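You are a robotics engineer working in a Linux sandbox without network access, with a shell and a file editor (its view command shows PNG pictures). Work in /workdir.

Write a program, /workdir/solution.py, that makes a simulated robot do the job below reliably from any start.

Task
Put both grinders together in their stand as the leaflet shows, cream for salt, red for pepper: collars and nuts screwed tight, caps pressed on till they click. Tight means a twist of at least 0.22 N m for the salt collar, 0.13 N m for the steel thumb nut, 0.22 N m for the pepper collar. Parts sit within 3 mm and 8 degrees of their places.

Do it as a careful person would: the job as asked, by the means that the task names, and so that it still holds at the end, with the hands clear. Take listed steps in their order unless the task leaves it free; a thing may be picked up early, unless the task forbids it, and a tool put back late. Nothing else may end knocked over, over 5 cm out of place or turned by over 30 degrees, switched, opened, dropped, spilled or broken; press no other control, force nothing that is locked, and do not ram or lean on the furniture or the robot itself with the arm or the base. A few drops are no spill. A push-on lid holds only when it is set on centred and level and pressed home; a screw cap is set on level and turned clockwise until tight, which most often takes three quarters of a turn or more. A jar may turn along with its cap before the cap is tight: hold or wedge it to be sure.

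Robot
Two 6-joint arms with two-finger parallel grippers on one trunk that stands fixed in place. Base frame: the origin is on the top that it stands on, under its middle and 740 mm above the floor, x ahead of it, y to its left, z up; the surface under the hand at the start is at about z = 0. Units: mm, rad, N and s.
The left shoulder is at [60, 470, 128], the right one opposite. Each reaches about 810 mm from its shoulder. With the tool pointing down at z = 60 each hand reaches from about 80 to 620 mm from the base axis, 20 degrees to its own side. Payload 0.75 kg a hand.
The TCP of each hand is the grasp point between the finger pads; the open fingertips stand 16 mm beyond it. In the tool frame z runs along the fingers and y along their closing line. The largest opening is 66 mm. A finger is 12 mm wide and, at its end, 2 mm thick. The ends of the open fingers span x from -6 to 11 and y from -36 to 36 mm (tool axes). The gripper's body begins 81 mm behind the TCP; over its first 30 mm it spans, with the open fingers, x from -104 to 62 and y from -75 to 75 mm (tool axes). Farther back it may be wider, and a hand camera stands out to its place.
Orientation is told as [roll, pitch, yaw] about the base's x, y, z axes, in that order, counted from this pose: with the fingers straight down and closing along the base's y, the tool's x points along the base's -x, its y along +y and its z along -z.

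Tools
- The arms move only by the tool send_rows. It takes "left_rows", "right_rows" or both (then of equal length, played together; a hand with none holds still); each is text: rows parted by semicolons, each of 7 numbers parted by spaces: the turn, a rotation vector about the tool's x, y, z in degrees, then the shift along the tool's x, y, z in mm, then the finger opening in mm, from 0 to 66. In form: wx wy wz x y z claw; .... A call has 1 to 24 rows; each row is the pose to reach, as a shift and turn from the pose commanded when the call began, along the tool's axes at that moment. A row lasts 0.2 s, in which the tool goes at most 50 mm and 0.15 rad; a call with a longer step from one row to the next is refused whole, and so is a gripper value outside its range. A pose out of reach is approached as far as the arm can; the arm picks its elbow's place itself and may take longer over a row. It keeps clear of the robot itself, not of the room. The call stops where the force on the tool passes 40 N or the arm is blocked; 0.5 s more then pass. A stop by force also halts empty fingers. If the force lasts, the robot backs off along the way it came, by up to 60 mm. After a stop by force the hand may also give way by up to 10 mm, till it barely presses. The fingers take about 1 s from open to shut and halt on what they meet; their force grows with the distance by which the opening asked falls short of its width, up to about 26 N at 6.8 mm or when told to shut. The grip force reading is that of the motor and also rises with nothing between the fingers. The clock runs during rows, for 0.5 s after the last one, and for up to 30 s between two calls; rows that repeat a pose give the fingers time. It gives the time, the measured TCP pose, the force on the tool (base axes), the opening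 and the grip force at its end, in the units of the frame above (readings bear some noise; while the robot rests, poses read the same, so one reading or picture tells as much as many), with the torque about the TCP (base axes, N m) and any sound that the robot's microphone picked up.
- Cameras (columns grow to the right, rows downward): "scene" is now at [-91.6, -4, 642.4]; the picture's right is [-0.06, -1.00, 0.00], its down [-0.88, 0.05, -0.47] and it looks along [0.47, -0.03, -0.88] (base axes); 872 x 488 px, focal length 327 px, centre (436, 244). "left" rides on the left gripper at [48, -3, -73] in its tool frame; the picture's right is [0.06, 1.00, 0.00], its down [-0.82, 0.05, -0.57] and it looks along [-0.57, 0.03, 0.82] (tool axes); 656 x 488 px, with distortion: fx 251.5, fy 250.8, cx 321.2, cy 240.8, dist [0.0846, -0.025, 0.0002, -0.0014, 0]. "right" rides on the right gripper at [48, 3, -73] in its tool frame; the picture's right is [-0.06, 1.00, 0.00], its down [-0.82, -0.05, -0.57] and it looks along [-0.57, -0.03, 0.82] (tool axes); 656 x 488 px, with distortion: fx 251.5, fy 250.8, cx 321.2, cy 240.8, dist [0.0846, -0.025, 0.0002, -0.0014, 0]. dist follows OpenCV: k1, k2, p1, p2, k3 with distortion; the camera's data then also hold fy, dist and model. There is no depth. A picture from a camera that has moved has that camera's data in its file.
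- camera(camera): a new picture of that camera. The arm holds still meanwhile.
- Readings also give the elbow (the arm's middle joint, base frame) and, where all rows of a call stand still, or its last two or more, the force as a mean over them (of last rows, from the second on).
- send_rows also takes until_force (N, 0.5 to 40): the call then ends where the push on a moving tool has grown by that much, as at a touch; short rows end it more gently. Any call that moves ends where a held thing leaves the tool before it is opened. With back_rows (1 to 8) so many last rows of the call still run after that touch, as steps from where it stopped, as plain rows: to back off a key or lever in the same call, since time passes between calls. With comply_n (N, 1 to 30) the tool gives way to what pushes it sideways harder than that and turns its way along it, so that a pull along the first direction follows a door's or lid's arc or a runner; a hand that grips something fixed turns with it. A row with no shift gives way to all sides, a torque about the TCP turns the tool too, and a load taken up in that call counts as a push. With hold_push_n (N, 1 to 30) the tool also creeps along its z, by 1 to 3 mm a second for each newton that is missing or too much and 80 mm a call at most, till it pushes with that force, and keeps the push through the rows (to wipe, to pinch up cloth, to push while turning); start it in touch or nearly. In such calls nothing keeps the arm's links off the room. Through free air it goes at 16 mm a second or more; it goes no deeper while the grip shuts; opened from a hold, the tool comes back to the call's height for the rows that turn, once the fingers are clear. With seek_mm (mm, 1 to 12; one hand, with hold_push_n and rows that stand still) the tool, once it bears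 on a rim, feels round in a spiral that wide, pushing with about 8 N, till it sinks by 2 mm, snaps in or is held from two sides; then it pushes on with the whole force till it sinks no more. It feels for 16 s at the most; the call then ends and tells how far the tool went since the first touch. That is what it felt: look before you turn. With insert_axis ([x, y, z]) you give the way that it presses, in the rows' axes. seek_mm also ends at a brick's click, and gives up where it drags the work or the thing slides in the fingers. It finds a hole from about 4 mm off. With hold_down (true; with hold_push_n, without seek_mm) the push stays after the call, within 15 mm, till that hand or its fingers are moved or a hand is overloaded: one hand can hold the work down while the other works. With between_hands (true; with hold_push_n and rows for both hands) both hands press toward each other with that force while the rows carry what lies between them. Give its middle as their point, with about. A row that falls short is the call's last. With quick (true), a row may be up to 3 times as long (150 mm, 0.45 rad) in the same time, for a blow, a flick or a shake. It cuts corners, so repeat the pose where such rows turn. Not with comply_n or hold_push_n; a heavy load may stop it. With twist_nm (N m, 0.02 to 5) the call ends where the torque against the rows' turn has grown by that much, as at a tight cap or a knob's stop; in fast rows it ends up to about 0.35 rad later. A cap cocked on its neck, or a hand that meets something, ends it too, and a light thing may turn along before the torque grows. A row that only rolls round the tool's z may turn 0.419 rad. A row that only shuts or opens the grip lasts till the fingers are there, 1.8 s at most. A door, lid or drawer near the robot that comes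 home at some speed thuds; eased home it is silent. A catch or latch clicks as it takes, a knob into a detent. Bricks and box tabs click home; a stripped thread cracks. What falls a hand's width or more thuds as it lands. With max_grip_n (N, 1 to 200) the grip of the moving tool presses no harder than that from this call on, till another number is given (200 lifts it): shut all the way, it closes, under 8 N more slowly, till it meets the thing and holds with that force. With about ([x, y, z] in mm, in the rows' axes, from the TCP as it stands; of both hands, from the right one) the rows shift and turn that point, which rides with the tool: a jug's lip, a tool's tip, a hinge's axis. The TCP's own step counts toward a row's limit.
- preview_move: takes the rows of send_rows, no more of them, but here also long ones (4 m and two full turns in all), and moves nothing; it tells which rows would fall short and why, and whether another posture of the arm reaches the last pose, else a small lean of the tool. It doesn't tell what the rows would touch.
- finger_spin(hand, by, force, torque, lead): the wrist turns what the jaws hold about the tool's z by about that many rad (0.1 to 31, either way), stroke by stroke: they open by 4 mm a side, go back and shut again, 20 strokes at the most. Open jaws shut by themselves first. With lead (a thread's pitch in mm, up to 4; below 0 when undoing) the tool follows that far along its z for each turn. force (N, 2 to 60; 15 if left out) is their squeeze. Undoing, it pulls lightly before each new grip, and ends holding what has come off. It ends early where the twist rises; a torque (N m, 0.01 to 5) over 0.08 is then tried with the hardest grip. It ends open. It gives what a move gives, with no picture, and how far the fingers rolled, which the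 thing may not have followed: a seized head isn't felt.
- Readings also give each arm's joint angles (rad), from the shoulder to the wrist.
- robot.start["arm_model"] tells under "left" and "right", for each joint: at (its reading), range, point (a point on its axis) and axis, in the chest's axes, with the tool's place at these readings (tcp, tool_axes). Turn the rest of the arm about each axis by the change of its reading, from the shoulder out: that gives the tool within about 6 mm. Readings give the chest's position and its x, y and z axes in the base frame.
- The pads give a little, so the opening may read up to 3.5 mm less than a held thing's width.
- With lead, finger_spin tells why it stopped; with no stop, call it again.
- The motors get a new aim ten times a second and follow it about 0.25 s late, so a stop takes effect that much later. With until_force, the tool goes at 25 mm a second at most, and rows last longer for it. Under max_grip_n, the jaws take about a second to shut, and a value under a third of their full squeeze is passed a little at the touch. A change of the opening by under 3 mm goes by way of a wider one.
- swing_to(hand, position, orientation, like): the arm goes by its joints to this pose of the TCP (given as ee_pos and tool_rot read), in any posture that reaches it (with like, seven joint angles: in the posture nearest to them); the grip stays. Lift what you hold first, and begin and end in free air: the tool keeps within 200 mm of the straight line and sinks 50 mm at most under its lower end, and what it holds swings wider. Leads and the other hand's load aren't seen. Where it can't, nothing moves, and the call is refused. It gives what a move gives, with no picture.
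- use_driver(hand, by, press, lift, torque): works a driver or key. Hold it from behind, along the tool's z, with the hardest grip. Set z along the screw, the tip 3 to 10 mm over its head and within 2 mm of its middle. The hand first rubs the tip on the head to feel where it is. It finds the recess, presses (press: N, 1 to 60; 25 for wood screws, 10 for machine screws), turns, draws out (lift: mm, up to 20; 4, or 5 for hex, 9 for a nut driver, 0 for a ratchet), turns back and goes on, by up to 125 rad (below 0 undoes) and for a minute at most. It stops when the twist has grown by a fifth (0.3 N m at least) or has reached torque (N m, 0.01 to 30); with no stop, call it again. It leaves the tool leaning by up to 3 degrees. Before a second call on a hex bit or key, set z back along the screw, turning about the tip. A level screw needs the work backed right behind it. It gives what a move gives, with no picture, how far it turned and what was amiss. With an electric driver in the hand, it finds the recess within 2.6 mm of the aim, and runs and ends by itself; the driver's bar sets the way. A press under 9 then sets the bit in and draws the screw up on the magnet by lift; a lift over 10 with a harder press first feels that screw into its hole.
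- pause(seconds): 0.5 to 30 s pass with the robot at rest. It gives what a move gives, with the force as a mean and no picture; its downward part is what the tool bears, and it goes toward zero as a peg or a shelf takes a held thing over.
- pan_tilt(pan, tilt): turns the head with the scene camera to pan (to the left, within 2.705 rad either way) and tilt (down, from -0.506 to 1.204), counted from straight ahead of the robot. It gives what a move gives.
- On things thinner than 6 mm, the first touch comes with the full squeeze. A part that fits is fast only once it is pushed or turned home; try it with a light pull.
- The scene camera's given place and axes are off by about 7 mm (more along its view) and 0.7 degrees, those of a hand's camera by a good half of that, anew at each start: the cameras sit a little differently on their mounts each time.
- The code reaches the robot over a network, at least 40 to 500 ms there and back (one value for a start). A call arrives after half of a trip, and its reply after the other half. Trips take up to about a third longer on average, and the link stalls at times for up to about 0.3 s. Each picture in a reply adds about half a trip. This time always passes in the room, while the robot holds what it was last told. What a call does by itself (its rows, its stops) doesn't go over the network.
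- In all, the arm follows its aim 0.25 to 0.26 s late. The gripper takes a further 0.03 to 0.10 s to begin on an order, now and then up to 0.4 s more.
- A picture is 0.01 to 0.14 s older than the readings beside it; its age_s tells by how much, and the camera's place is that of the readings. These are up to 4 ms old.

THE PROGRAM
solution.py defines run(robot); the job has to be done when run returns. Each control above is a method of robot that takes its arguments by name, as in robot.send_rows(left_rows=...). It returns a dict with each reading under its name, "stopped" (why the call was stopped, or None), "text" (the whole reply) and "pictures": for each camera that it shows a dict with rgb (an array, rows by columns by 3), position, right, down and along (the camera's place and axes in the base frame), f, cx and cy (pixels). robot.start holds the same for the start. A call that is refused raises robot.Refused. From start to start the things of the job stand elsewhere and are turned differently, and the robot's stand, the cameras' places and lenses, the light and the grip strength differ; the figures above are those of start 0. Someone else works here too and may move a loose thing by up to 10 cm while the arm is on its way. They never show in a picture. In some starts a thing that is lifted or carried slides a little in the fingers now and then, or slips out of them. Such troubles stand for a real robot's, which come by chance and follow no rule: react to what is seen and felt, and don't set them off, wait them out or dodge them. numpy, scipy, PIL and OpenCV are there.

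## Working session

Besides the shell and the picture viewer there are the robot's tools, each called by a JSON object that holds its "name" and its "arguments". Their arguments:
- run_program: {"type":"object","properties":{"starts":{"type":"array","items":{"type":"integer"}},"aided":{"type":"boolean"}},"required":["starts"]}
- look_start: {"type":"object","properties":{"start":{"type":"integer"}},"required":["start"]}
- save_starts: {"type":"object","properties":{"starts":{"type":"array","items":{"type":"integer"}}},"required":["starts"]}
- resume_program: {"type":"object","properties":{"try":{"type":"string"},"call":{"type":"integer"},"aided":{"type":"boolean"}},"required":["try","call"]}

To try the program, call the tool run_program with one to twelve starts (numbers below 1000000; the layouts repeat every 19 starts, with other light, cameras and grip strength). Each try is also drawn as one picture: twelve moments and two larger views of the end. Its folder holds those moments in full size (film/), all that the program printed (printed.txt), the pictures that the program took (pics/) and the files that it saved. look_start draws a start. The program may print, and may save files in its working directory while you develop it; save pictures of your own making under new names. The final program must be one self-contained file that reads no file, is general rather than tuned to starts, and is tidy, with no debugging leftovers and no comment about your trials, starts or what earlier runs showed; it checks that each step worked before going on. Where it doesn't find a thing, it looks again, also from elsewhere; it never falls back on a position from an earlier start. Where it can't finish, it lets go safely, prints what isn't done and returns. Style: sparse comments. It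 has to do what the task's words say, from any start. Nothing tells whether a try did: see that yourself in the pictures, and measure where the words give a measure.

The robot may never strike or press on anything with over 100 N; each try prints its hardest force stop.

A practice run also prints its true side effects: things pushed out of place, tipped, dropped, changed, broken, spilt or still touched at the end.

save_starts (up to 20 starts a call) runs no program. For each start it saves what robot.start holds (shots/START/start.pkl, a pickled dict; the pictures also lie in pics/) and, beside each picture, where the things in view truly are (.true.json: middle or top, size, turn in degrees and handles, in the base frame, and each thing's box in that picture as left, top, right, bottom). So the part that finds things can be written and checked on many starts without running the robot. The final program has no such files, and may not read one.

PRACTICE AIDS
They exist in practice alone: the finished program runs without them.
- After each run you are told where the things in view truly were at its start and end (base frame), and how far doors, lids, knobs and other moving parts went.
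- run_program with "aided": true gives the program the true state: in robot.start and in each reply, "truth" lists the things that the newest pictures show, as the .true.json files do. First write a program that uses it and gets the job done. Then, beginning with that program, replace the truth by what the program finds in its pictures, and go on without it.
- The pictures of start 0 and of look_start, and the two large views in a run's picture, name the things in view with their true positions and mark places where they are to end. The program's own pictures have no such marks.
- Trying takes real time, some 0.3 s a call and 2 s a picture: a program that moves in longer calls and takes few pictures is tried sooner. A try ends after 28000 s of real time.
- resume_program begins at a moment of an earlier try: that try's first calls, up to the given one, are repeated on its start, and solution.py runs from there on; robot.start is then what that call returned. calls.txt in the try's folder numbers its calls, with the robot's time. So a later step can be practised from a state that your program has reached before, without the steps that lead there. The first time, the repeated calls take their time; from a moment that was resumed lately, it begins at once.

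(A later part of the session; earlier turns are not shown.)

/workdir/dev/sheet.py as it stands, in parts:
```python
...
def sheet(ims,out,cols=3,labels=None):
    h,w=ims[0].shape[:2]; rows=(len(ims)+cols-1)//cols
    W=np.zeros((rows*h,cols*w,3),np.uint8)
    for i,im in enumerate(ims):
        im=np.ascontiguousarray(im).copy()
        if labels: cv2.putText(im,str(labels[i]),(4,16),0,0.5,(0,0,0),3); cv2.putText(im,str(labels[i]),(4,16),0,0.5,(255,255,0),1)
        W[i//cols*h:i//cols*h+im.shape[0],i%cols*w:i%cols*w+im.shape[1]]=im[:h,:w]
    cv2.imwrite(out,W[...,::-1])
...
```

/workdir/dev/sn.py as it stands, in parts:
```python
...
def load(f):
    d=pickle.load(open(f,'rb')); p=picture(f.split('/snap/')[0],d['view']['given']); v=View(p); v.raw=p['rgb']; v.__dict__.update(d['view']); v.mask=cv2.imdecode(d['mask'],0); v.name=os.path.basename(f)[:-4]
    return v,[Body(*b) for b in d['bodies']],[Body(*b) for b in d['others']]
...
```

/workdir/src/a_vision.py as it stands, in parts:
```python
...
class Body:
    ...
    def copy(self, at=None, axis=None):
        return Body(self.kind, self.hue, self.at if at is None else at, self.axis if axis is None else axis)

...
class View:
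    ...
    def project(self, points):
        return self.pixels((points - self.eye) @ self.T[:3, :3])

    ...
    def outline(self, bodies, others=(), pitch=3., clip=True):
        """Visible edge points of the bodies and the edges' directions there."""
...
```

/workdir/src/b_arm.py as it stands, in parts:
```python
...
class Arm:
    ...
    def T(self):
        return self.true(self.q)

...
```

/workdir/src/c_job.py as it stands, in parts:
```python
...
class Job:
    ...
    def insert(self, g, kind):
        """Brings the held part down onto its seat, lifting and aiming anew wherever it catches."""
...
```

{"name": "run_program", "arguments": {"starts": [5,17,2,12,9,1]}}

```text
start 5: the program ran to its end; ended at 445 s after 302 calls; force stops 0; side effects: none; picture: runs/016_start5/film.png
truly, at the start (base frame, mm): grinder stand middle [192.0, -17.0, 15.0], turned -95.0 degrees; rock salt jar middle [241.0, 309.0, 43.0], turned -93.0 degrees; jar seal middle [146.0, 314.0, 13.0], turned -93.0 degrees; ring burr middle [122.0, 158.0, 11.0], turned -93.0 degrees; cone burr middle [86.0, 200.0, 11.0], turned -93.0 degrees; salt twist head middle [232.0, 153.0, 21.0], turned -93.0 degrees; nylon washer middle [52.0, 242.0, 13.0], turned -93.0 degrees; peppercorn jar middle [243.0, -355.0, 43.0], turned -94.0 degrees; jar seal middle [148.0, -348.0, 13.0], turned -94.0 degrees; ring burr middle [144.0, -190.0, 11.0], turned -94.0 degrees; cone burr middle [103.0, -227.0, 11.0], turned -94.0 degrees; pepper twist head middle [254.0, -199.0, 21.0], turned -94.0 degrees; nylon washer middle [64.0, -264.0, 13.0], turned -94.0 degrees; salt collar middle [236.0, 231.0, 34.0], turned -93.0 degrees; steel thumb nut middle [56.0, 319.0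, 10.0], turned -93.0 degrees; salt dust cap middle [151.0, 236.0, 15.0], turned -93.0 degrees
truly, at the end (base frame, mm): grinder stand middle [192.0, -15.0, 15.0], turned -96.0 degrees; rock salt jar middle [205.0, 37.0, 51.0], turned 138.0 degrees; burr spring middle [47.0, 162.0, 9.0], turned -93.0 degrees; ring burr middle [122.0, 158.0, 11.0], turned -93.0 degrees; cone burr middle [86.0, 200.0, 11.0], turned -93.0 degrees; salt twist head middle [232.0, 153.0, 21.0], turned -93.0 degrees; nylon washer middle [52.0, 242.0, 13.0], turned -93.0 degrees; peppercorn jar middle [195.0, -68.0, 51.0], turned -94.0 degrees; jar seal middle [195.0, -68.0, 76.0], turned -140.0 degrees; ring burr middle [142.0, -187.0, 11.0], turned -94.0 degrees; cone burr middle [102.0, -225.0, 11.0], turned -94.0 degrees; pepper twist head middle [252.0, -197.0, 21.0], turned -94.0 degrees; nylon washer middle [62.0, -262.0, 13.0], turned -94.0 degrees; salt collar middle [205.0, 37.0, 108.0], turned 51.0 degrees; steel thumb nut middle [56.0, 319.0, 10.0], turned -93.0 degrees; salt dust cap middle [151.0, 236.0, 15.0], turned -93.0 degrees
the stand cannot be found

start 17: the program ran to its end; ended at 178 s after 172 calls; force stops 0; side effects: gr pepper tray is still touched; picture: runs/016_start17/film.png
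truly, at the start (base frame, mm): grinder stand middle [233.0, -36.0, 15.0], turned -89.0 degrees; rock salt jar middle [250.0, 318.0, 43.0], turned -90.0 degrees; jar seal middle [155.0, 318.0, 13.0], turned -90.0 degrees; burr spring middle [65.0, 160.0, 9.0], turned -90.0 degrees; ring burr middle [140.0, 160.0, 11.0], turned -90.0 degrees; cone burr middle [102.0, 200.0, 11.0], turned -90.0 degrees; salt twist head middle [250.0, 162.0, 21.0], turned -90.0 degrees; nylon washer middle [65.0, 240.0, 13.0], turned -90.0 degrees; peppercorn jar middle [250.0, -358.0, 43.0], turned -90.0 degrees; jar seal middle [155.0, -358.0, 13.0], turned -90.0 degrees; burr spring middle [65.0, -200.0, 9.0], turned -90.0 degrees; ring burr middle [140.0, -200.0, 11.0], turned -90.0 degrees; cone burr middle [102.0, -240.0, 11.0], turned -90.0 degrees; pepper twist head middle [250.0, -202.0, 21.0], turned -90.0 degrees; nylon washer middle [65.0, -280.0, 13.0], turned -90.0 degrees; salt collar middle [250.0, 240.0, 34.0], turned -90.0 degrees
truly, at the end (base frame, mm): grinder stand middle [233.0, -37.0, 15.0], turned -89.0 degrees; rock salt jar middle [240.0, 14.0, 51.0], turned -90.0 degrees; jar seal middle [241.0, 14.0, 76.0], turned -90.0 degrees; burr spring middle [65.0, 160.0, 9.0], turned -90.0 degrees; ring burr middle [140.0, 160.0, 11.0], turned -90.0 degrees; cone burr middle [102.0, 200.0, 11.0], turned -90.0 degrees; salt twist head middle [250.0, 162.0, 21.0], turned -90.0 degrees; nylon washer middle [65.0, 240.0, 13.0], turned -90.0 degrees; peppercorn jar middle [242.0, -89.0, 51.0], turned -90.0 degrees; jar seal middle [149.0, -358.0, 13.0], turned -91.0 degrees; burr spring middle [64.0, -203.0, 9.0], turned -90.0 degrees; ring burr middle [139.0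, -202.0, 11.0], turned -90.0 degrees; cone burr middle [101.0, -243.0, 11.0], turned -90.0 degrees; pepper twist head middle [249.0, -204.0, 21.0], turned -90.0 degrees; nylon washer middle [64.0, -283.0, 13.0], turned -90.0 degrees; salt collar middle [250.0, 240.0, 34.0], turned -90.0 degrees
the seal was not gripped well

start 2: the program ran to its end; ended at 227 s after 183 calls; force stops 0; side effects: none; picture: runs/016_start2/film.png
truly, at the start (base frame, mm): grinder stand middle [195.0, -18.0, 15.0], turned -106.0 degrees; rock salt jar middle [250.0, 318.0, 43.0], turned -90.0 degrees; jar seal middle [155.0, 318.0, 13.0], turned -90.0 degrees; burr spring middle [65.0, 160.0, 9.0], turned -90.0 degrees; ring burr middle [140.0, 160.0, 11.0], turned -90.0 degrees; cone burr middle [102.0, 200.0, 11.0], turned -90.0 degrees; salt twist head middle [250.0, 162.0, 21.0], turned -90.0 degrees; nylon washer middle [65.0, 240.0, 13.0], turned -90.0 degrees; peppercorn jar middle [250.0, -353.0, 43.0], turned -90.0 degrees; jar seal middle [155.0, -353.0, 13.0], turned -90.0 degrees; burr spring middle [65.0, -194.0, 9.0], turned -90.0 degrees; ring burr middle [140.0, -195.0, 11.0], turned -90.0 degrees; cone burr middle [102.0, -235.0, 11.0], turned -90.0 degrees; pepper twist head middle [250.0, -197.0, 21.0], turned -90.0 degrees; nylon washer middle [65.0, -274.0, 13.0], turned -90.0 degrees; salt collar middle [250.0, 240.0, 34.0], turned -90.0 degrees
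truly, at the end (base frame, mm): grinder stand middle [195.0, -18.0, 15.0], turned -106.0 degrees; rock salt jar middle [218.0, 29.0, 51.0], turned -90.0 degrees; jar seal middle [218.0, 28.0, 76.0], turned -90.0 degrees; burr spring middle [65.0, 160.0, 9.0], turned -90.0 degrees; ring burr middle [140.0, 160.0, 11.0], turned -90.0 degrees; cone burr middle [102.0, 200.0, 11.0], turned -90.0 degrees; salt twist head middle [250.0, 162.0, 21.0], turned -90.0 degrees; nylon washer middle [65.0, 240.0, 13.0], turned -90.0 degrees; peppercorn jar middle [188.0, -71.0, 51.0], turned -91.0 degrees; jar seal middle [155.0, -355.0, 13.0], turned -90.0 degrees; burr spring middle [63.0, -199.0, 9.0], turned -89.0 degrees; ring burr middle [138.0, -198.0, 11.0], turned -89.0 degrees; cone burr middle [101.0, -238.0, 11.0], turned -89.0 degrees; pepper twist head middle [248.0, -198.0, 21.0], turned -89.0 degrees; nylon washer middle [65.0, -279.0, 13.0], turned -89.0 degrees; salt collar middle [250.0, 240.0, 34.0], turned -90.0 degrees
the seal was not gripped well

start 12: the program ran to its end; ended at 178 s after 190 calls; force stops 0; side effects: gr pepper tray is still touched; picture: runs/016_start12/film.png
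truly, at the start (base frame, mm): grinder stand middle [154.0, -23.0, 15.0], turned -72.0 degrees; rock salt jar middle [244.0, 311.0, 43.0], turned -93.0 degrees; jar seal middle [149.0, 317.0, 13.0], turned -93.0 degrees; ring burr middle [125.0, 160.0, 11.0], turned -93.0 degrees; cone burr middle [90.0, 202.0, 11.0], turned -93.0 degrees; salt twist head middle [235.0, 156.0, 21.0], turned -93.0 degrees; nylon washer middle [55.0, 244.0, 13.0], turned -93.0 degrees; peppercorn jar middle [250.0, -358.0, 43.0], turned -90.0 degrees; jar seal middle [155.0, -358.0, 13.0], turned -90.0 degrees; ring burr middle [140.0, -200.0, 11.0], turned -90.0 degrees; cone burr middle [102.0, -240.0, 11.0], turned -90.0 degrees; pepper twist head middle [250.0, -202.0, 21.0], turned -90.0 degrees; nylon washer middle [65.0, -280.0, 13.0], turned -90.0 degrees; salt collar middle [240.0, 233.0, 34.0], turned -93.0 degrees; steel thumb nut middle [59.0, 322.0, 10.0], turned -93.0 degrees; salt dust cap middle [155.0, 238.0, 15.0], turned -93.0 degrees
truly, at the end (base frame, mm): grinder stand middle [154.0, -23.0, 15.0], turned -72.0 degrees; rock salt jar middle [145.0, 28.0, 51.0], turned -93.0 degrees; jar seal middle [145.0, 28.0, 76.0], turned -63.0 degrees; ring burr middle [125.0, 160.0, 11.0], turned -93.0 degrees; cone burr middle [90.0, 202.0, 11.0], turned -93.0 degrees; salt twist head middle [235.0, 156.0, 21.0], turned -93.0 degrees; nylon washer middle [55.0, 244.0, 13.0], turned -93.0 degrees; peppercorn jar middle [177.0, -70.0, 51.0], turned -90.0 degrees; jar seal middle [157.0, -359.0, 13.0], turned -89.0 degrees; ring burr middle [141.0, -204.0, 11.0], turned -87.0 degrees; cone burr middle [104.0, -246.0, 11.0], turned -87.0 degrees; pepper twist head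 middle [251.0, -201.0, 21.0], turned -87.0 degrees; nylon washer middle [69.0, -288.0, 13.0], turned -87.0 degrees; salt collar middle [240.0, 233.0, 34.0], turned -93.0 degrees; steel thumb nut middle [59.0, 322.0, 10.0], turned -93.0 degrees; salt dust cap middle [155.0, 238.0, 15.0], turned -93.0 degrees
the seal was not gripped well

start 9: the program ran to its end; ended at 193 s after 109 calls; force stops 0; side effects: none; picture: runs/016_start9/film.png
truly, at the start (base frame, mm): grinder stand middle [200.0, -4.0, 15.0], turned -91.0 degrees; rock salt jar middle [250.0, 318.0, 43.0], turned -90.0 degrees; jar seal middle [155.0, 318.0, 13.0], turned -90.0 degrees; burr spring middle [65.0, 160.0, 9.0], turned -90.0 degrees; ring burr middle [140.0, 160.0, 11.0], turned -90.0 degrees; cone burr middle [102.0, 200.0, 11.0], turned -90.0 degrees; salt twist head middle [250.0, 162.0, 21.0], turned -90.0 degrees; nylon washer middle [65.0, 240.0, 13.0], turned -90.0 degrees; peppercorn jar middle [250.0, -358.0, 43.0], turned -90.0 degrees; jar seal middle [155.0, -358.0, 13.0], turned -90.0 degrees; burr spring middle [65.0, -200.0, 9.0], turned -90.0 degrees; ring burr middle [140.0, -200.0, 11.0], turned -90.0 degrees; cone burr middle [102.0, -240.0, 11.0], turned -90.0 degrees; pepper twist head middle [250.0, -202.0, 21.0], turned -90.0 degrees; nylon washer middle [65.0, -280.0, 13.0], turned -90.0 degrees; salt collar middle [250.0, 240.0, 34.0], turned -90.0 degrees
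truly, at the end (base frame, mm): grinder stand middle [200.0, -3.0, 15.0], turned -91.0 degrees; rock salt jar middle [209.0, 49.0, 51.0], turned -90.0 degrees; jar seal middle [155.0, 320.0, 13.0], turned -90.0 degrees; burr spring middle [65.0, 160.0, 9.0], turned -90.0 degrees; ring burr middle [140.0, 160.0, 11.0], turned -90.0 degrees; cone burr middle [102.0, 200.0, 11.0], turned -90.0 degrees; salt twist head middle [250.0, 162.0, 21.0], turned -90.0 degrees; nylon washer middle [65.0, 240.0, 13.0], turned -90.0 degrees; peppercorn jar middle [207.0, -55.0, 51.0], turned -90.0 degrees; jar seal middle [155.0, -358.0, 13.0], turned -90.0 degrees; burr spring middle [65.0, -200.0, 9.0], turned -90.0 degrees; ring burr middle [140.0, -200.0, 11.0], turned -90.0 degrees; cone burr middle [102.0, -240.0, 11.0], turned -90.0 degrees; pepper twist head middle [250.0, -202.0, 21.0], turned -90.0 degrees; nylon washer middle [65.0, -280.0, 13.0], turned -90.0 degrees; salt collar middle [250.0, 240.0, 34.0], turned -90.0 degrees
the seal was not gripped well

start 1: the program ran to its end; ended at 167 s after 182 calls; force stops 0; side effects: none; picture: runs/016_start1/film.png
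truly, at the start (base frame, mm): grinder stand middle [204.0, -29.0, 15.0], turned -79.0 degrees; rock salt jar middle [250.0, 318.0, 43.0], turned -90.0 degrees; jar seal middle [155.0, 318.0, 13.0], turned -90.0 degrees; burr spring middle [65.0, 160.0, 9.0], turned -90.0 degrees; ring burr middle [140.0, 160.0, 11.0], turned -90.0 degrees; cone burr middle [102.0, 200.0, 11.0], turned -90.0 degrees; salt twist head middle [250.0, 162.0, 21.0], turned -90.0 degrees; nylon washer middle [65.0, 240.0, 13.0], turned -90.0 degrees; peppercorn jar middle [250.0, -358.0, 43.0], turned -90.0 degrees; jar seal middle [155.0, -358.0, 13.0], turned -90.0 degrees; burr spring middle [65.0, -200.0, 9.0], turned -90.0 degrees; ring burr middle [140.0, -200.0, 11.0], turned -90.0 degrees; cone burr middle [102.0, -240.0, 11.0], turned -90.0 degrees; pepper twist head middle [250.0, -202.0, 21.0], turned -90.0 degrees; nylon washer middle [65.0, -280.0, 13.0], turned -90.0 degrees; salt collar middle [250.0, 240.0, 34.0], turned -90.0 degrees
truly, at the end (base frame, mm): grinder stand middle [204.0, -30.0, 15.0], turned -80.0 degrees; rock salt jar middle [202.0, 21.0, 51.0], turned -88.0 degrees; jar seal middle [203.0, 20.0, 76.0], turned -90.0 degrees; burr spring middle [65.0, 160.0, 9.0], turned -90.0 degrees; ring burr middle [140.0, 160.0, 11.0], turned -90.0 degrees; cone burr middle [102.0, 200.0, 11.0], turned -90.0 degrees; salt twist head middle [250.0, 162.0, 21.0], turned -90.0 degrees; nylon washer middle [65.0, 240.0, 13.0], turned -90.0 degrees; peppercorn jar middle [221.0, -81.0, 51.0], turned -96.0 degrees; jar seal middle [155.0, -358.0, 13.0], turned -90.0 degrees; burr spring middle [65.0, -200.0, 9.0], turned -90.0 degrees; ring burr middle [140.0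, -200.0, 11.0], turned -90.0 degrees; cone burr middle [102.0, -240.0, 11.0], turned -90.0 degrees; pepper twist head middle [250.0, -202.0, 21.0], turned -90.0 degrees; nylon washer middle [65.0, -280.0, 13.0], turned -90.0 degrees; salt collar middle [250.0, 240.0, 34.0], turned -90.0 degrees
the seal was not gripped well
```

```bash
cd /workdir; grep -v "  go" runs/016_start17/notes.txt | cut -c1-190 | grep -v "^[0-9]* [a-z]* \[" | head -120
```

```text
48 calibration 26 4 [1.6 0.9 0.8 0.6 0.5 0.3 0.2] [-1.0 -0.3  0.2  2.3  0.4 -0.7]
48 calibration 32 6 [1.3 0.9 0.7 0.6 0.5 0.4 0.3 0.3] [-0.3 -0.1  0.4  2.0 -1.8 -2.6]
70 CK survey
72 pick salt jar [248.1 318.3   4.0] [-0.1  0.0  0.1] 0.68 yaw 0.00 lean 0.00
76 gripped 51.00 miss [-0.4  0.0  0.2] seen [ 0.3 -0.8 -0.3] in hand [ 0.6  0.0 61.0] 0.71
80 inspect far 51.00 in hand [ 0.6 -0.2 61.1] ax[0.2 0.3] 0.62 target [-0.0  0.6 -0.2] 0.52
82 inspect near 51.00 in hand [ 0.7 -0.1 60.9] ax[0.1 0.2] 0.62 target [-0.7  0.0 -0.0] 0.33
82    off [ 0.4 -0.2  0.0] 23.34 probe 0
84    foot [ 0.6 -0.7 15.4] for 15 F 2.20
84    foot [ 0.6 -0.8 15.3] for 11 F 3.60
88    foot [-0.0 -0.5  0.0] for 0 F 6.40
88 peck jar [-0.0 -0.5  0.0] rest 0
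92 check salt jar [-0.1 -0.2  1.1] ax[-0.0  0.2] 0.63 group 0.61
95 CK saltjar
97 pick pepper jar [ 251.7 -356.9    4.0] [ 0.3  0.0 -0.2] 0.74 yaw 0.00 lean 0.00
101 gripped 51.00 miss [ 0.6 -0.2  0.2] seen [-0.5 -0.6 -0.2] in hand [ 2.0 -0.0 60.5] 0.71
104 inspect far 51.00 in hand [ 2.0 -0.2 60.5] ax[-0.2  0.2] 0.68 target [ 0.1 -0.8 -0.1] 0.57
107 inspect near 51.00 in hand [ 2.1 -0.1 60.4] ax[-0.3  0.1] 0.67 target [ 0.2  0.3 -0.0] 0.42
107    off [ 0.4 -1.1  0.0] 23.98 probe 0
108    off [-0.9  0.9  0.0] 22.84 probe 0
109    off [-0.2  0.5  0.0] 22.72 probe 0
110    foot [ 0.1 -1.0 15.6] for 15 F 2.20
111    foot [-0.1 -0.3 15.2] for 11 F 6.40
111 peck jar [-0.1 -0.3 15.2] rest 0
112 inspect near 51.00 in hand [ 2.1 -0.1 60.5] ax[-0.3  0.1] 0.66 target [2.1 0.6 0.0] 0.33
112    off [ 0.5 -0.0  0.0] 18.42 probe 0
113    foot [-0.4 -0.1 13.5] for 12.24 F 0.60
114    foot [-1.3 -1.0  8.0] for 8.24 F 0.80
115    foot [ 0.0 -0.3  0.4] for 0 F 2.60
116    foot [-0.1 -0.1  0.3] for -3 F 7.20
116 peck jar [-0.1 -0.1  0.3] rest 0
120 check pepper jar [-0.3 -0.1  0.7] ax[0.3 0.1] 0.67 group 0.62
123 CK pepperjar
125 pick salt seal [153.4 317.8  11.0] [-0.4  0.3  0.5] 0.89 yaw -0.00 lean 0.00
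129 gripped 46.20 miss [0.3 0.0 0.4] seen [-0.1 -0.9  0.5] in hand [ 1.7 -0.1 15.8] 0.79
132 inspect far 46.20 in hand [ 1.6  0.0 15.9] ax[0.2 1.4] 0.69 target [-0.5 -0.7 -0.1] 0.66
135 inspect near 46.20 in hand [ 1.6 -0.0 15.9] ax[-0.1  1.8] 0.68 target [0.2 0.1 0.1] 0.67
135    off [ 1.4 -0.8  0.0] 87.05 probe 0
136    off [ 0.4 -0.4  0.0] 86.26 probe 0
137    foot [-0.8  0.3 76.9] for 75 F 0.10
138    foot [-0.7  0.6 72.2] for 71 F 1.90
140    foot [ 0.2 -0.6 63.3] for 61.94 F 2.10
141    foot [ 0.3 -0.8 63.1] for 58.94 F 1.50
141    foot [ 0.1 -1.5 62.8] for 55.94 F 13.80
141 peck seal [ 0.1 -1.5 62.8] rest 62
146 check salt seal [-0.1 -0.1  0.5] ax[-0.1  0.3] 0.75 group 0.56
149 CK saltseal
152 pick pepper seal [ 156.8 -357.7   11.0] [-0.0 -0.1  0.3] 0.89 yaw 0.79 lean 0.00
156 bad grip 47.70 [ 0.8 -0.0 -0.5]
159 MISHAP the seal was not gripped well
162 pick pepper seal [ 156.8 -357.8   11.0] [ 0.2 -0.5  0.4] 0.87 yaw 0.79 lean 0.00
167 bad grip 47.70 [0.7 0.3 0.0]
168 MISHAP the seal was not gripped well
173 pick pepper seal [ 157.0 -358.4   11.0] [-0.0 -1.1  0.4] 0.90 yaw 1.31 lean 0.20
177 bad grip 47.70 [-0.3  0.7  0.1]
178 MISHAP the seal was not gripped well
```

```bash
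cd /workdir && for r in 2 12 9 1; do echo == $r; grep -E "MISHAP|bad grip|STOP|pick .* seal|find|calibration|gripped|check|peck" runs/016_start$r/notes.txt | cut -c1-190; done
```

```text
== 2
57 calibration 29 5 [1.2 1.0 0.8 0.7 0.6 0.4 0.3 0.1] [-0.3 -0.6  0.2  0.8 -1.1  0.4]
57 calibration 29 5 [1.9 1.2 0.9 0.8 0.6 0.6 0.5 0.4] [ 0.8 -0.4  0.2 -2.2 -1.6 -1.9]
80 gripped 51.20 miss [-0.7 -0.2  0.6] seen [ 0.1 -0.5 -0.3] in hand [ 1.5  0.1 62.1] 0.74
94 peck jar [ 1.1  0.0 -0.3] rest 0
100 check salt jar [ 0.2  0.1 -0.1] ax[-0.2 -0.1] 0.63 group 0.62
111 gripped 51.00 miss [ 0.2  0.3 -0.2] seen [ 0.3 -1.1  0.3] in hand [ 2.5  0.0 59.5] 0.67
129 peck jar [0.5 0.0 0.0] rest 0
134 check pepper jar [ 0.3 -0.1 -0.1] ax[-0.3  0.1] 0.59 group 0.57
140 pick salt seal [158.0 317.2  11.0] [-0.2 -0.0  0.3] 0.74 yaw -0.00 lean 0.00
145 gripped 46.20 miss [-0.7  0.7 -0.5] seen [0.6 0.6 0.2] in hand [ 0.7 -0.0 15.1] 0.66
159 peck seal [-0.1 -0.4 75.7] rest 62
166 peck seal [ 0.2 -1.6 76.6] rest 62
174 peck seal [-0.7 -0.7 63.5] rest 62
179 check salt seal [-0.1 -0.5  0.8] ax[0.5 0.6] 0.67 group 0.56
188 pick pepper seal [ 159.0 -353.1   11.0] [-0.1 -0.1  0.2] 0.83 yaw 0.79 lean 0.00
193 bad grip 47.80 [-0.4  0.5 -0.0]
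195 MISHAP the seal was not gripped well
203 pick pepper seal [ 158.9 -353.2   11.0] [-0.1 -0.3  0.4] 0.81 yaw 0.79 lean 0.00
208 bad grip 47.80 [ 0.1 -0.4 -1.5]
210 MISHAP the seal was not gripped well
220 pick pepper seal [ 158.8 -353.4   11.0] [-0.1 -1.1  0.1] 0.82 yaw 1.31 lean 0.20
225 bad grip 47.80 [-0.0  0.5  0.2]
227 MISHAP the seal was not gripped well
== 12
45 calibration 28 5 [2.2 1.0 0.8 0.6 0.6 0.5 0.4] [ 1.2 -0.4 -0.1 -1.0 -1.8 -2.7]
45 calibration 30 6 [1.2 0.8 0.7 0.7 0.6 0.5 0.3 0.1] [-1.9 -0.3  0.2  3.5  2.2 -1.2]
73 gripped 51.30 miss [ 0.3  0.2 -0.3] seen [ 0.1  1.1 -0.1] in hand [ 0.7  0.1 60.0] 0.67
83 STOP stopped in row 3 (left hand): the force on the tool changed by as much as was asked; the c F [-0.9  2.5 -2.5] T [-4.0 -3.0  0.0]
84 peck jar [-0.2 -0.4 10.7] rest 0
89 peck jar [ 0.2 -0.6 -0.6] rest 0
94 check salt jar [ 0.6 -0.1 -0.5] ax[-0.5  0.0] 0.66 group 0.61
102 gripped 51.30 miss [-0.8  0.0  0.4] seen [0.4 0.9 0.3] in hand [-0.1 -0.2 60.9] 0.60
114 peck jar [-0.2 -0.2 -0.1] rest 0
119 check pepper jar [ 0.3 -0.4 -3.0] ax[0.1 0.7] 0.44 group 0.38
124 pick salt seal [153.6 317.9  11.0] [ 0.0  0.3 -0.0] 0.90 yaw 0.26 lean 0.00
127 bad grip 47.80 [-0.2  0.1  0.3]
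128 MISHAP the seal was not gripped well
131 pick salt seal [153.6 318.2  11.0] [0.1 1.0 0.0] 0.92 yaw -0.52 lean 0.00
135 gripped 47.10 miss [ 0.7  0.3 -0.8] seen [ 0.3  0.9 -0.1] in hand [ 1.3 -0.0 17.0] 0.67
145 peck seal [ 0.7 -1.4 62.7] rest 62
149 check salt seal [ 0.0 -0.0 -0.0] ax[0.2 0.1] 0.83 group 0.70
155 pick pepper seal [ 150.3 -356.1   11.0] [-0.2  0.0  0.8] 0.87 yaw 0.79 lean 0.00
160 bad grip 48.30 [-0.4  0.2 -0.9]
161 MISHAP the seal was not gripped well
163 pick pepper seal [ 150.1 -356.1   11.0] [-0.0 -0.4  0.5] 0.88 yaw 0.79 lean 0.00
168 bad grip 48.10 [ 0.4 -0.6 -1.8]
169 MISHAP the seal was not gripped well
173 pick pepper seal [ 150.1 -356.5   11.0] [ 0.4 -0.5  0.5] 0.91 yaw 1.31 lean 0.20
177 bad grip 48.10 [-1.0 -0.1 -1.2]
178 MISHAP the seal was not gripped well
== 9
64 calibration 27 5 [2.1 1.1 1.0 0.8 0.6 0.6 0.3] [ 0.1 -0.5 -0.3 -0.4 -1.0  1.6]
64 calibration 24 5 [9.7 0.8 0.6 0.5 0.4 0.4 0.1] [-0.5 -0.3  0.8  1.4 -1.0 -0.2]
90 gripped 51.10 miss [-0.3  0.3 -0.2] seen [-0.1  0.5 -0.3] in hand [-0.4  0.1 60.1] 0.68
107 peck jar [ 0.2  0.4 -0.7] rest 0
114 check salt jar [ 0.5 -0.1 -0.5] ax[-0.3  0.1] 0.60 group 0.55
126 gripped 50.90 miss [ 0.4 -0.1 -0.3] seen [ 0.0  0.4 -0.3] in hand [ 1.5 -0.1 59.9] 0.75
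144 peck jar [1.3 0.2 0.6] rest 0
151 check pepper jar [ 0.3 -0.4 -0.4] ax[-0.2  0.4] 0.65 group 0.62
159 pick salt seal [157.8 318.8  11.0] [0.6 0.3 0.4] 0.72 yaw -0.26 lean 0.00
164 bad grip 47.80 [ 0.6 -0.2  0.3]
168 MISHAP the seal was not gripped well
171 pick salt seal [158.5 319.1  11.0] [-0.1  0.8  0.5] 0.70 yaw 0.26 lean 0.00
177 bad grip 47.80 [ 0.1 -0.2  0.6]
180 MISHAP the seal was not gripped well
184 pick salt seal [158.4 319.9  11.0] [0.6 0.7 0.3] 0.79 yaw -0.79 lean 0.00
190 bad grip 47.80 [-0.6  1.0 -0.1]
193 MISHAP the seal was not gripped well
== 1
45 calibration 27 5 [1.3 0.9 0.6 0.5 0.5 0.4 0.2] [-1.5 -0.5 -0.1  5.0 -0.3 -1.4]
45 calibration 29 5 [8.3 0.8 0.7 0.5 0.4 0.3 0.3 0.1] [-0.6 -0.3  0.1  1.4  0.2  2.0]
67 gripped 51.20 miss [0.8 0.3 0.0] seen [ 0.4 -0.2  0.2] in hand [ 1.5  0.0 60.8] 0.81
76 peck jar [ 1.4 -1.0 11.0] rest 0
80 peck jar [-0.7 -0.5 14.3] rest 0
86 peck jar [ 0.4 -1.0 -0.6] rest 0
91 check salt jar [-0.1 -0.0 -0.3] ax[0.1 0.0] 0.68 group 0.69
100 gripped 51.20 miss [ 0.1 -0.1 -1.5] seen [-0.2  0.0 -0.6] in hand [ 1.8 -0.0 59.7] 0.77
113 peck jar [0.2 0.3 0.3] rest 0
117 check pepper jar [-0.0 -0.1 -0.6] ax[0.1 0.1] 0.61 group 0.58
121 pick salt seal [156.5 314.8  11.0] [ 0.5 -0.0  0.5] 0.90 yaw 0.00 lean 0.00
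125 gripped 46.50 miss [0.2 0.4 0.2] seen [-0.0 -0.2  0.5] in hand [ 1.0 -0.1 15.7] 0.79
136 peck seal [ 0.6 -0.8 62.6] rest 62
140 check salt seal [ 0.2 -0.8  0.4] ax[ 0.1 -0.3] 0.76 group 0.57
146 pick pepper seal [ 155.5 -360.7   11.0] [-0.1  0.1 -0.3] 0.84 yaw 0.79 lean 0.00
150 bad grip 47.90 [ 0.1 -0.3  0.3]
151 MISHAP the seal was not gripped well
154 pick pepper seal [ 155.4 -360.7   11.0] [-0.4 -0.0 -0.1] 0.88 yaw 0.79 lean 0.00
158 bad grip 47.90 [ 0.1 -0.3 -0.0]
159 MISHAP the seal was not gripped well
162 pick pepper seal [ 155.0 -360.7   11.0] [ 0.4 -0.3 -0.1] 0.87 yaw 1.31 lean 0.20
166 bad grip 47.90 [ 0.4 -0.0  0.0]
167 MISHAP the seal was not gripped well
```

```bash
cd /workdir && grep -v "  go" runs/016_start5/notes.txt | cut -c1-190 | awk '/CK pepperseal/{f=1} f' | head -150
```

```text
202 CK pepperseal
204 pick salt collar [236.5 230.5   4.0] [0.5 0.2 0.0] 0.78 yaw -0.26 lean 0.00
209 gripped 49.70 miss [1.2 0.0 0.8] seen [0.0 0.3 0.7] in hand [ 3.5 -0.0 18.2] 0.63
215 inspect far 49.70 in hand [ 3.6 -0.0 18.1] ax[-0.7  0.6] 0.65 target [-1.4 -1.2 -0.1] 0.60
218 inspect near 49.70 in hand [ 3.6 -0.1 18.0] ax[-0.6  0.5] 0.64 target [0.5 1.8 0.0] 0.71
218    off [ 0.7 -3.8  0.0] 85.66 probe 0
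219    off [-0.3  0.8  0.0] 84.48 probe 0
220    off [-0.3  0.9  0.0] 84.47 probe 0
223    foot [ 1.0 -1.1 77.6] for 75 F 0.70
224    foot [ 0.7 -1.0 73.5] for 71 F 4.10
225    foot [ 0.1  0.1 73.2] for 69.47 F 6.70
225 peck collar [ 0.1  0.1 73.2] rest 72.50
225 CK saltcollardown
226   bear [-0.4  0.0  5.9] for [0.0 0.0 8.0] [208.6  35.9  86.4]
227   bear [0.3 1.1 7.4] for [0.0 0.0 8.0] [208.5  35.6  86.3]
236 turn 2.89 [-2.1  5.1 71.1] F [ 0.1 -3.0  3.5] T [-4.0 -2.0  2.0] 49.70 True
236 inspect turned 49.70 in hand [ 3.7 -0.1 17.8] ax[-0.1  0.5] 0.66 target [-0.5  2.3 -0.0] 0.58
246   bear [-0.7 -0.1  0.5] for [0.0 0.0 8.0] [207.4  35.9  85.3]
247   bear [ 0.3 -1.5  9.8] for [0.0 0.0 8.0] [206.3  35.7  84.6]
255 turn 5.78 [-1.5  4.8 70.0] F [-0.3  0.0  1.5] T [-20.0   9.0   8.0] 48.60 True
255 inspect turned 48.60 in hand [-0.6 -0.2 17.6] ax[-0.1  0.1] 0.65 target [ 0.7 -0.3 -0.1] 0.58
265   bear [-0.6  0.7 11.1] for [0.0 0.0 8.0] [208.4  33.0  86.9]
266   bear [ 0.6 -2.2  2.1] for [0.0 0.0 8.0] [208.6  33.8  87.0]
273 turn 8.67 [-1.4  1.2 73.2] F [-1.1  0.5  1.1] T [11.0 15.0  6.0] 49.70 True
273 inspect turned 49.70 in hand [-2.3  0.2 22.4] ax[-1.1 -1.1] 0.65 target [-0.5 -0.9 -0.0] 0.52
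283   bear [ 1.2 -1.6  7.9] for [0.0 0.0 8.0] [208.0  35.0  86.4]
284   bear [ 0.7 -1.1 10.5] for [0.0 0.0 8.0] [208.0  35.1  86.5]
292 turn 11.57 [ 0.5  4.0 71.1] F [-1.1  2.5  8.1] T [  1.0 -21.0   5.0] 49.00 True
292 inspect turned 49.00 in hand [-0.8 -0.2 22.0] ax[0.3 0.7] 0.68 target [0.9 1.0 0.0] 0.53
302   bear [ 0.7 -1.3  4.9] for [0.0 0.0 8.0] [207.9  35.2  86.3]
304   bear [ 1.0 -0.7  9.1] for [0.0 0.0 8.0] [207.9  35.0  86.3]
305 STOP stopped in row 3 (left hand): the torque grew by the amount asked; the commanded pose is n F [-1.2  0.5 -0.7] T [ 0.0  7.0 -3.0]
306 turn 11.70 [-0.6 -0.1 73.3] F [-0.8  1.6 -0.1] T [6.0 0.0 2.0] 49.70 False
306 inspect turned 49.70 in hand [-0.6  0.1 24.0] ax[-0.4 -0.5] 0.63 target [-1.2  1.9  0.1] 0.72
314   bear [ 0.6 -0.5 10.9] for [ 0.0  0.0 17.0] [208.1  39.6  84.9]
315   bear [-0.4 -1.6 15.6] for [ 0.0  0.0 17.0] [208.0  39.6  84.8]
317   bear [ 0.0 -0.3 16.8] for [ 0.0  0.0 17.0] [208.1  39.5  84.8]
320 STOP stopped in row 7 (left hand): the torque grew by the amount asked; the commanded pose is n F [ 0.6 -1.2  3.8] T [ 5.0  5.0 -3.0]
321 tighten 0.10 [-0.1  0.3 73.1] F [-0.6  1.9 -2.0] T [ 4.0 -6.0  1.0] 49.30 False
321 inspect tight 49.30 in hand [ 2.9  0.1 22.8] ax[-0.4 -0.2] 0.62 target [-0.7  0.3  0.1] 0.73
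327 check salt collar [-0.4 -0.5  1.4] ax[0.9 0.8] 0.74 group 0.71
331 CK saltcollar
333 pick pepper collar [ 253.3 -277.8    4.0] [-0.2 -0.0  0.8] 0.74 yaw 0.26 lean 0.00
339 gripped 49.70 miss [-0.2 -1.6 -0.6] seen [-0.3 -1.5  0.4] in hand [ 1.8  0.1 17.1] 0.41
344 inspect far 49.70 in hand [ 1.7 -0.2 16.2] ax[-0.0  0.7] 0.47 target [0.0 0.0 0.0] 0.00
350 find stand []
356 find stand []
356 MISHAP the stand cannot be found
364    foot [ 0.7 -0.9  3.0] for 2 F -0.20
365    foot [ 0.3 -1.1  1.5] for -1 F 18.00
365 set down [ 248.5 -356.5    5.5] [ 248.1 -355.4    4.0]
371 pick pepper collar [ 248.5 -356.5    4.0] [ 0.4 -2.5  0.8] 0.73 yaw -0.00 lean 0.00
378 gripped 49.70 miss [-0.1  0.5 -0.1] seen [-0.6 -1.4  1.0] in hand [ 2.2  0.0 16.8] 0.51
383 inspect far 49.70 in hand [ 1.9 -0.2 16.9] ax[ 0.6 -0.1] 0.46 target [0.0 0.0 0.0] 0.00
389 find stand []
395 find stand []
395 MISHAP the stand cannot be found
403    foot [-0.2  0.3  2.9] for 2 F 0.40
404    foot [-0.2  0.6  0.8] for -1 F 16.90
404 set down [ 247.9 -354.8    4.8] [ 248.1 -355.4    4.0]
409 pick pepper collar [ 247.9 -354.8    4.0] [ 0.4 -0.1  0.6] 0.73 yaw -0.00 lean 0.00
415 gripped 49.70 miss [ 0.8  0.1 -0.5] seen [-0.5 -0.0  1.0] in hand [ 2.6 -0.1 16.3] 0.51
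420 inspect far 49.70 in hand [ 2.3 -0.1 16.4] ax[0.6 0.1] 0.47 target [0.0 0.0 0.0] 0.00
427 find stand []
432 find stand []
432 MISHAP the stand cannot be found
440    foot [ 0.1 -0.3  1.2] for 2 F -0.70
441    foot [-0.1 -0.4  0.9] for -1 F 16.40
441 set down [ 248.1 -355.7    4.9] [ 248.1 -355.4    4.0]
```

```bash
cd /workdir && python3 - <<'E'
import sys; sys.path.insert(0,'/workdir/dev')
from sn import *
F=sorted(glob.glob('runs/016_start5/snap/034*')+glob.glob('runs/016_start5/snap/035*'))[:4]; T=[];N=[]
for f in F:
    v,B,O=load(f); im=v.raw.copy(); im[v.mask>0]//=2
    for b in B:
        for u in v.project(v.outline([b],clip=False)[0]): cv2.circle(im,tuple(u.round().astype(int)),1,(0,255,0),-1)
    T.append(im);N.append(v.name)
sheet(T,'pics/a.png',2,N)
E
```

```text
(no output)
```

View /workdir/pics/a.png

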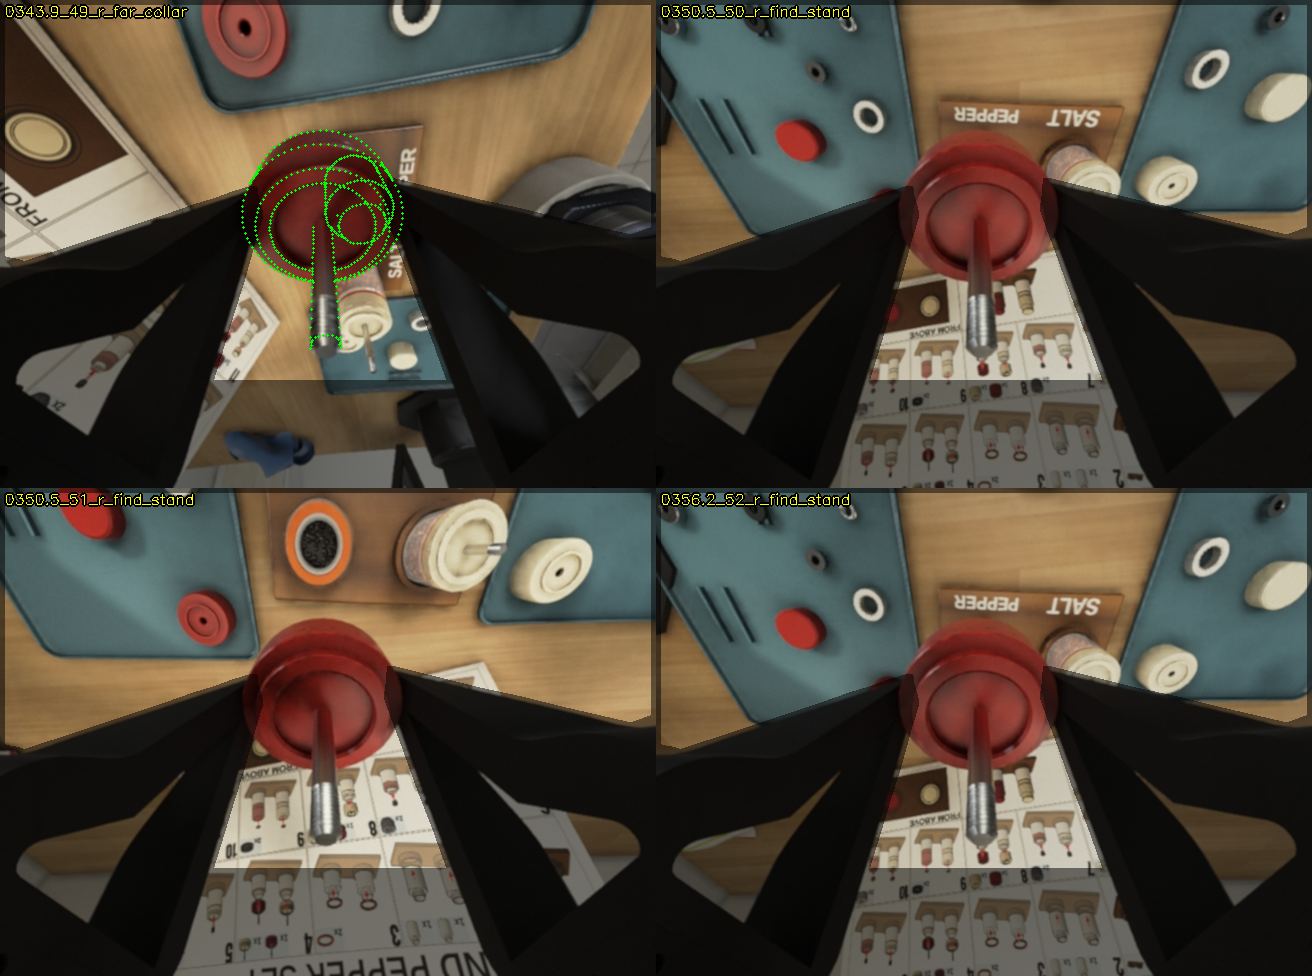

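```bash
cd /workdir && for r in 5 9; do python3 - <<E
import glob,os
F=sorted(glob.glob('runs/016_start$r/ck_*'),key=os.path.getmtime); t0=os.path.getmtime('runs/016_start$r/solution.py')
print([(os.path.basename(f)[3:-4],round(os.path.getmtime(f)-t0)) for f in F], round(os.path.getmtime('runs/016_start$r/notes.txt')-t0))
E
done; sed -n 150,200p runs/016_start5/calls.txt | tr '\n' ';'; nproc; free -m
```

```text
[('72.2_survey', 174), ('105.5_saltjar', 259), ('135.8_pepperjar', 335), ('166.2_saltseal', 394), ('202.1_pepperseal', 451), ('224.7_saltcollardown', 488), ('330.8_saltcollar', 716)] 973
[('81.1_survey', 178), ('117.4_saltjar', 268), ('155.1_pepperjar', 359)] 418
150 204.4 s camera;151 206.4 s send_rows;152 207.5 s send_rows;153 209.3 s send_rows;154 209.6 s camera;155 214.9 s send_rows;156 215.2 s camera;157 216.8 s send_rows;158 217.8 s send_rows;159 218.1 s camera;160 219.3 s send_rows;161 220.3 s send_rows;162 221.3 s send_rows;163 222.7 s send_rows;164 223.7 s send_rows;165 224.7 s send_rows;166 225.8 s send_rows;167 227.0 s send_rows;168 235.6 s send_rows;169 235.9 s camera;170 237.1 s swing_to;171 238.3 s send_rows;172 240.6 s send_rows;173 241.6 s send_rows;174 242.6 s send_rows;175 244.3 s send_rows;176 245.5 s send_rows;177 246.6 s send_rows;178 254.8 s send_rows;179 255.0 s camera;180 256.3 s swing_to;181 257.4 s send_rows;182 259.8 s send_rows;183 260.8 s send_rows;184 261.8 s send_rows;185 263.5 s send_rows;186 264.6 s send_rows;187 265.8 s send_rows;188 272.8 s send_rows;189 273.0 s camera;190 274.2 s swing_to;191 275.4 s send_rows;192 277.8 s send_rows;193 278.8 s send_rows;194 279.7 s send_rows;195 281.4 s send_rows;196 282.6 s send_rows;197 283.7 s send_rows;198 292.3 s send_rows;199 292.6 s camera;200 293.8 s swing_to;2
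               total        used        free      shared  buff/cache   available
Mem:            3984         350        3561          13         295        3634
Swap:              0           0           0
```

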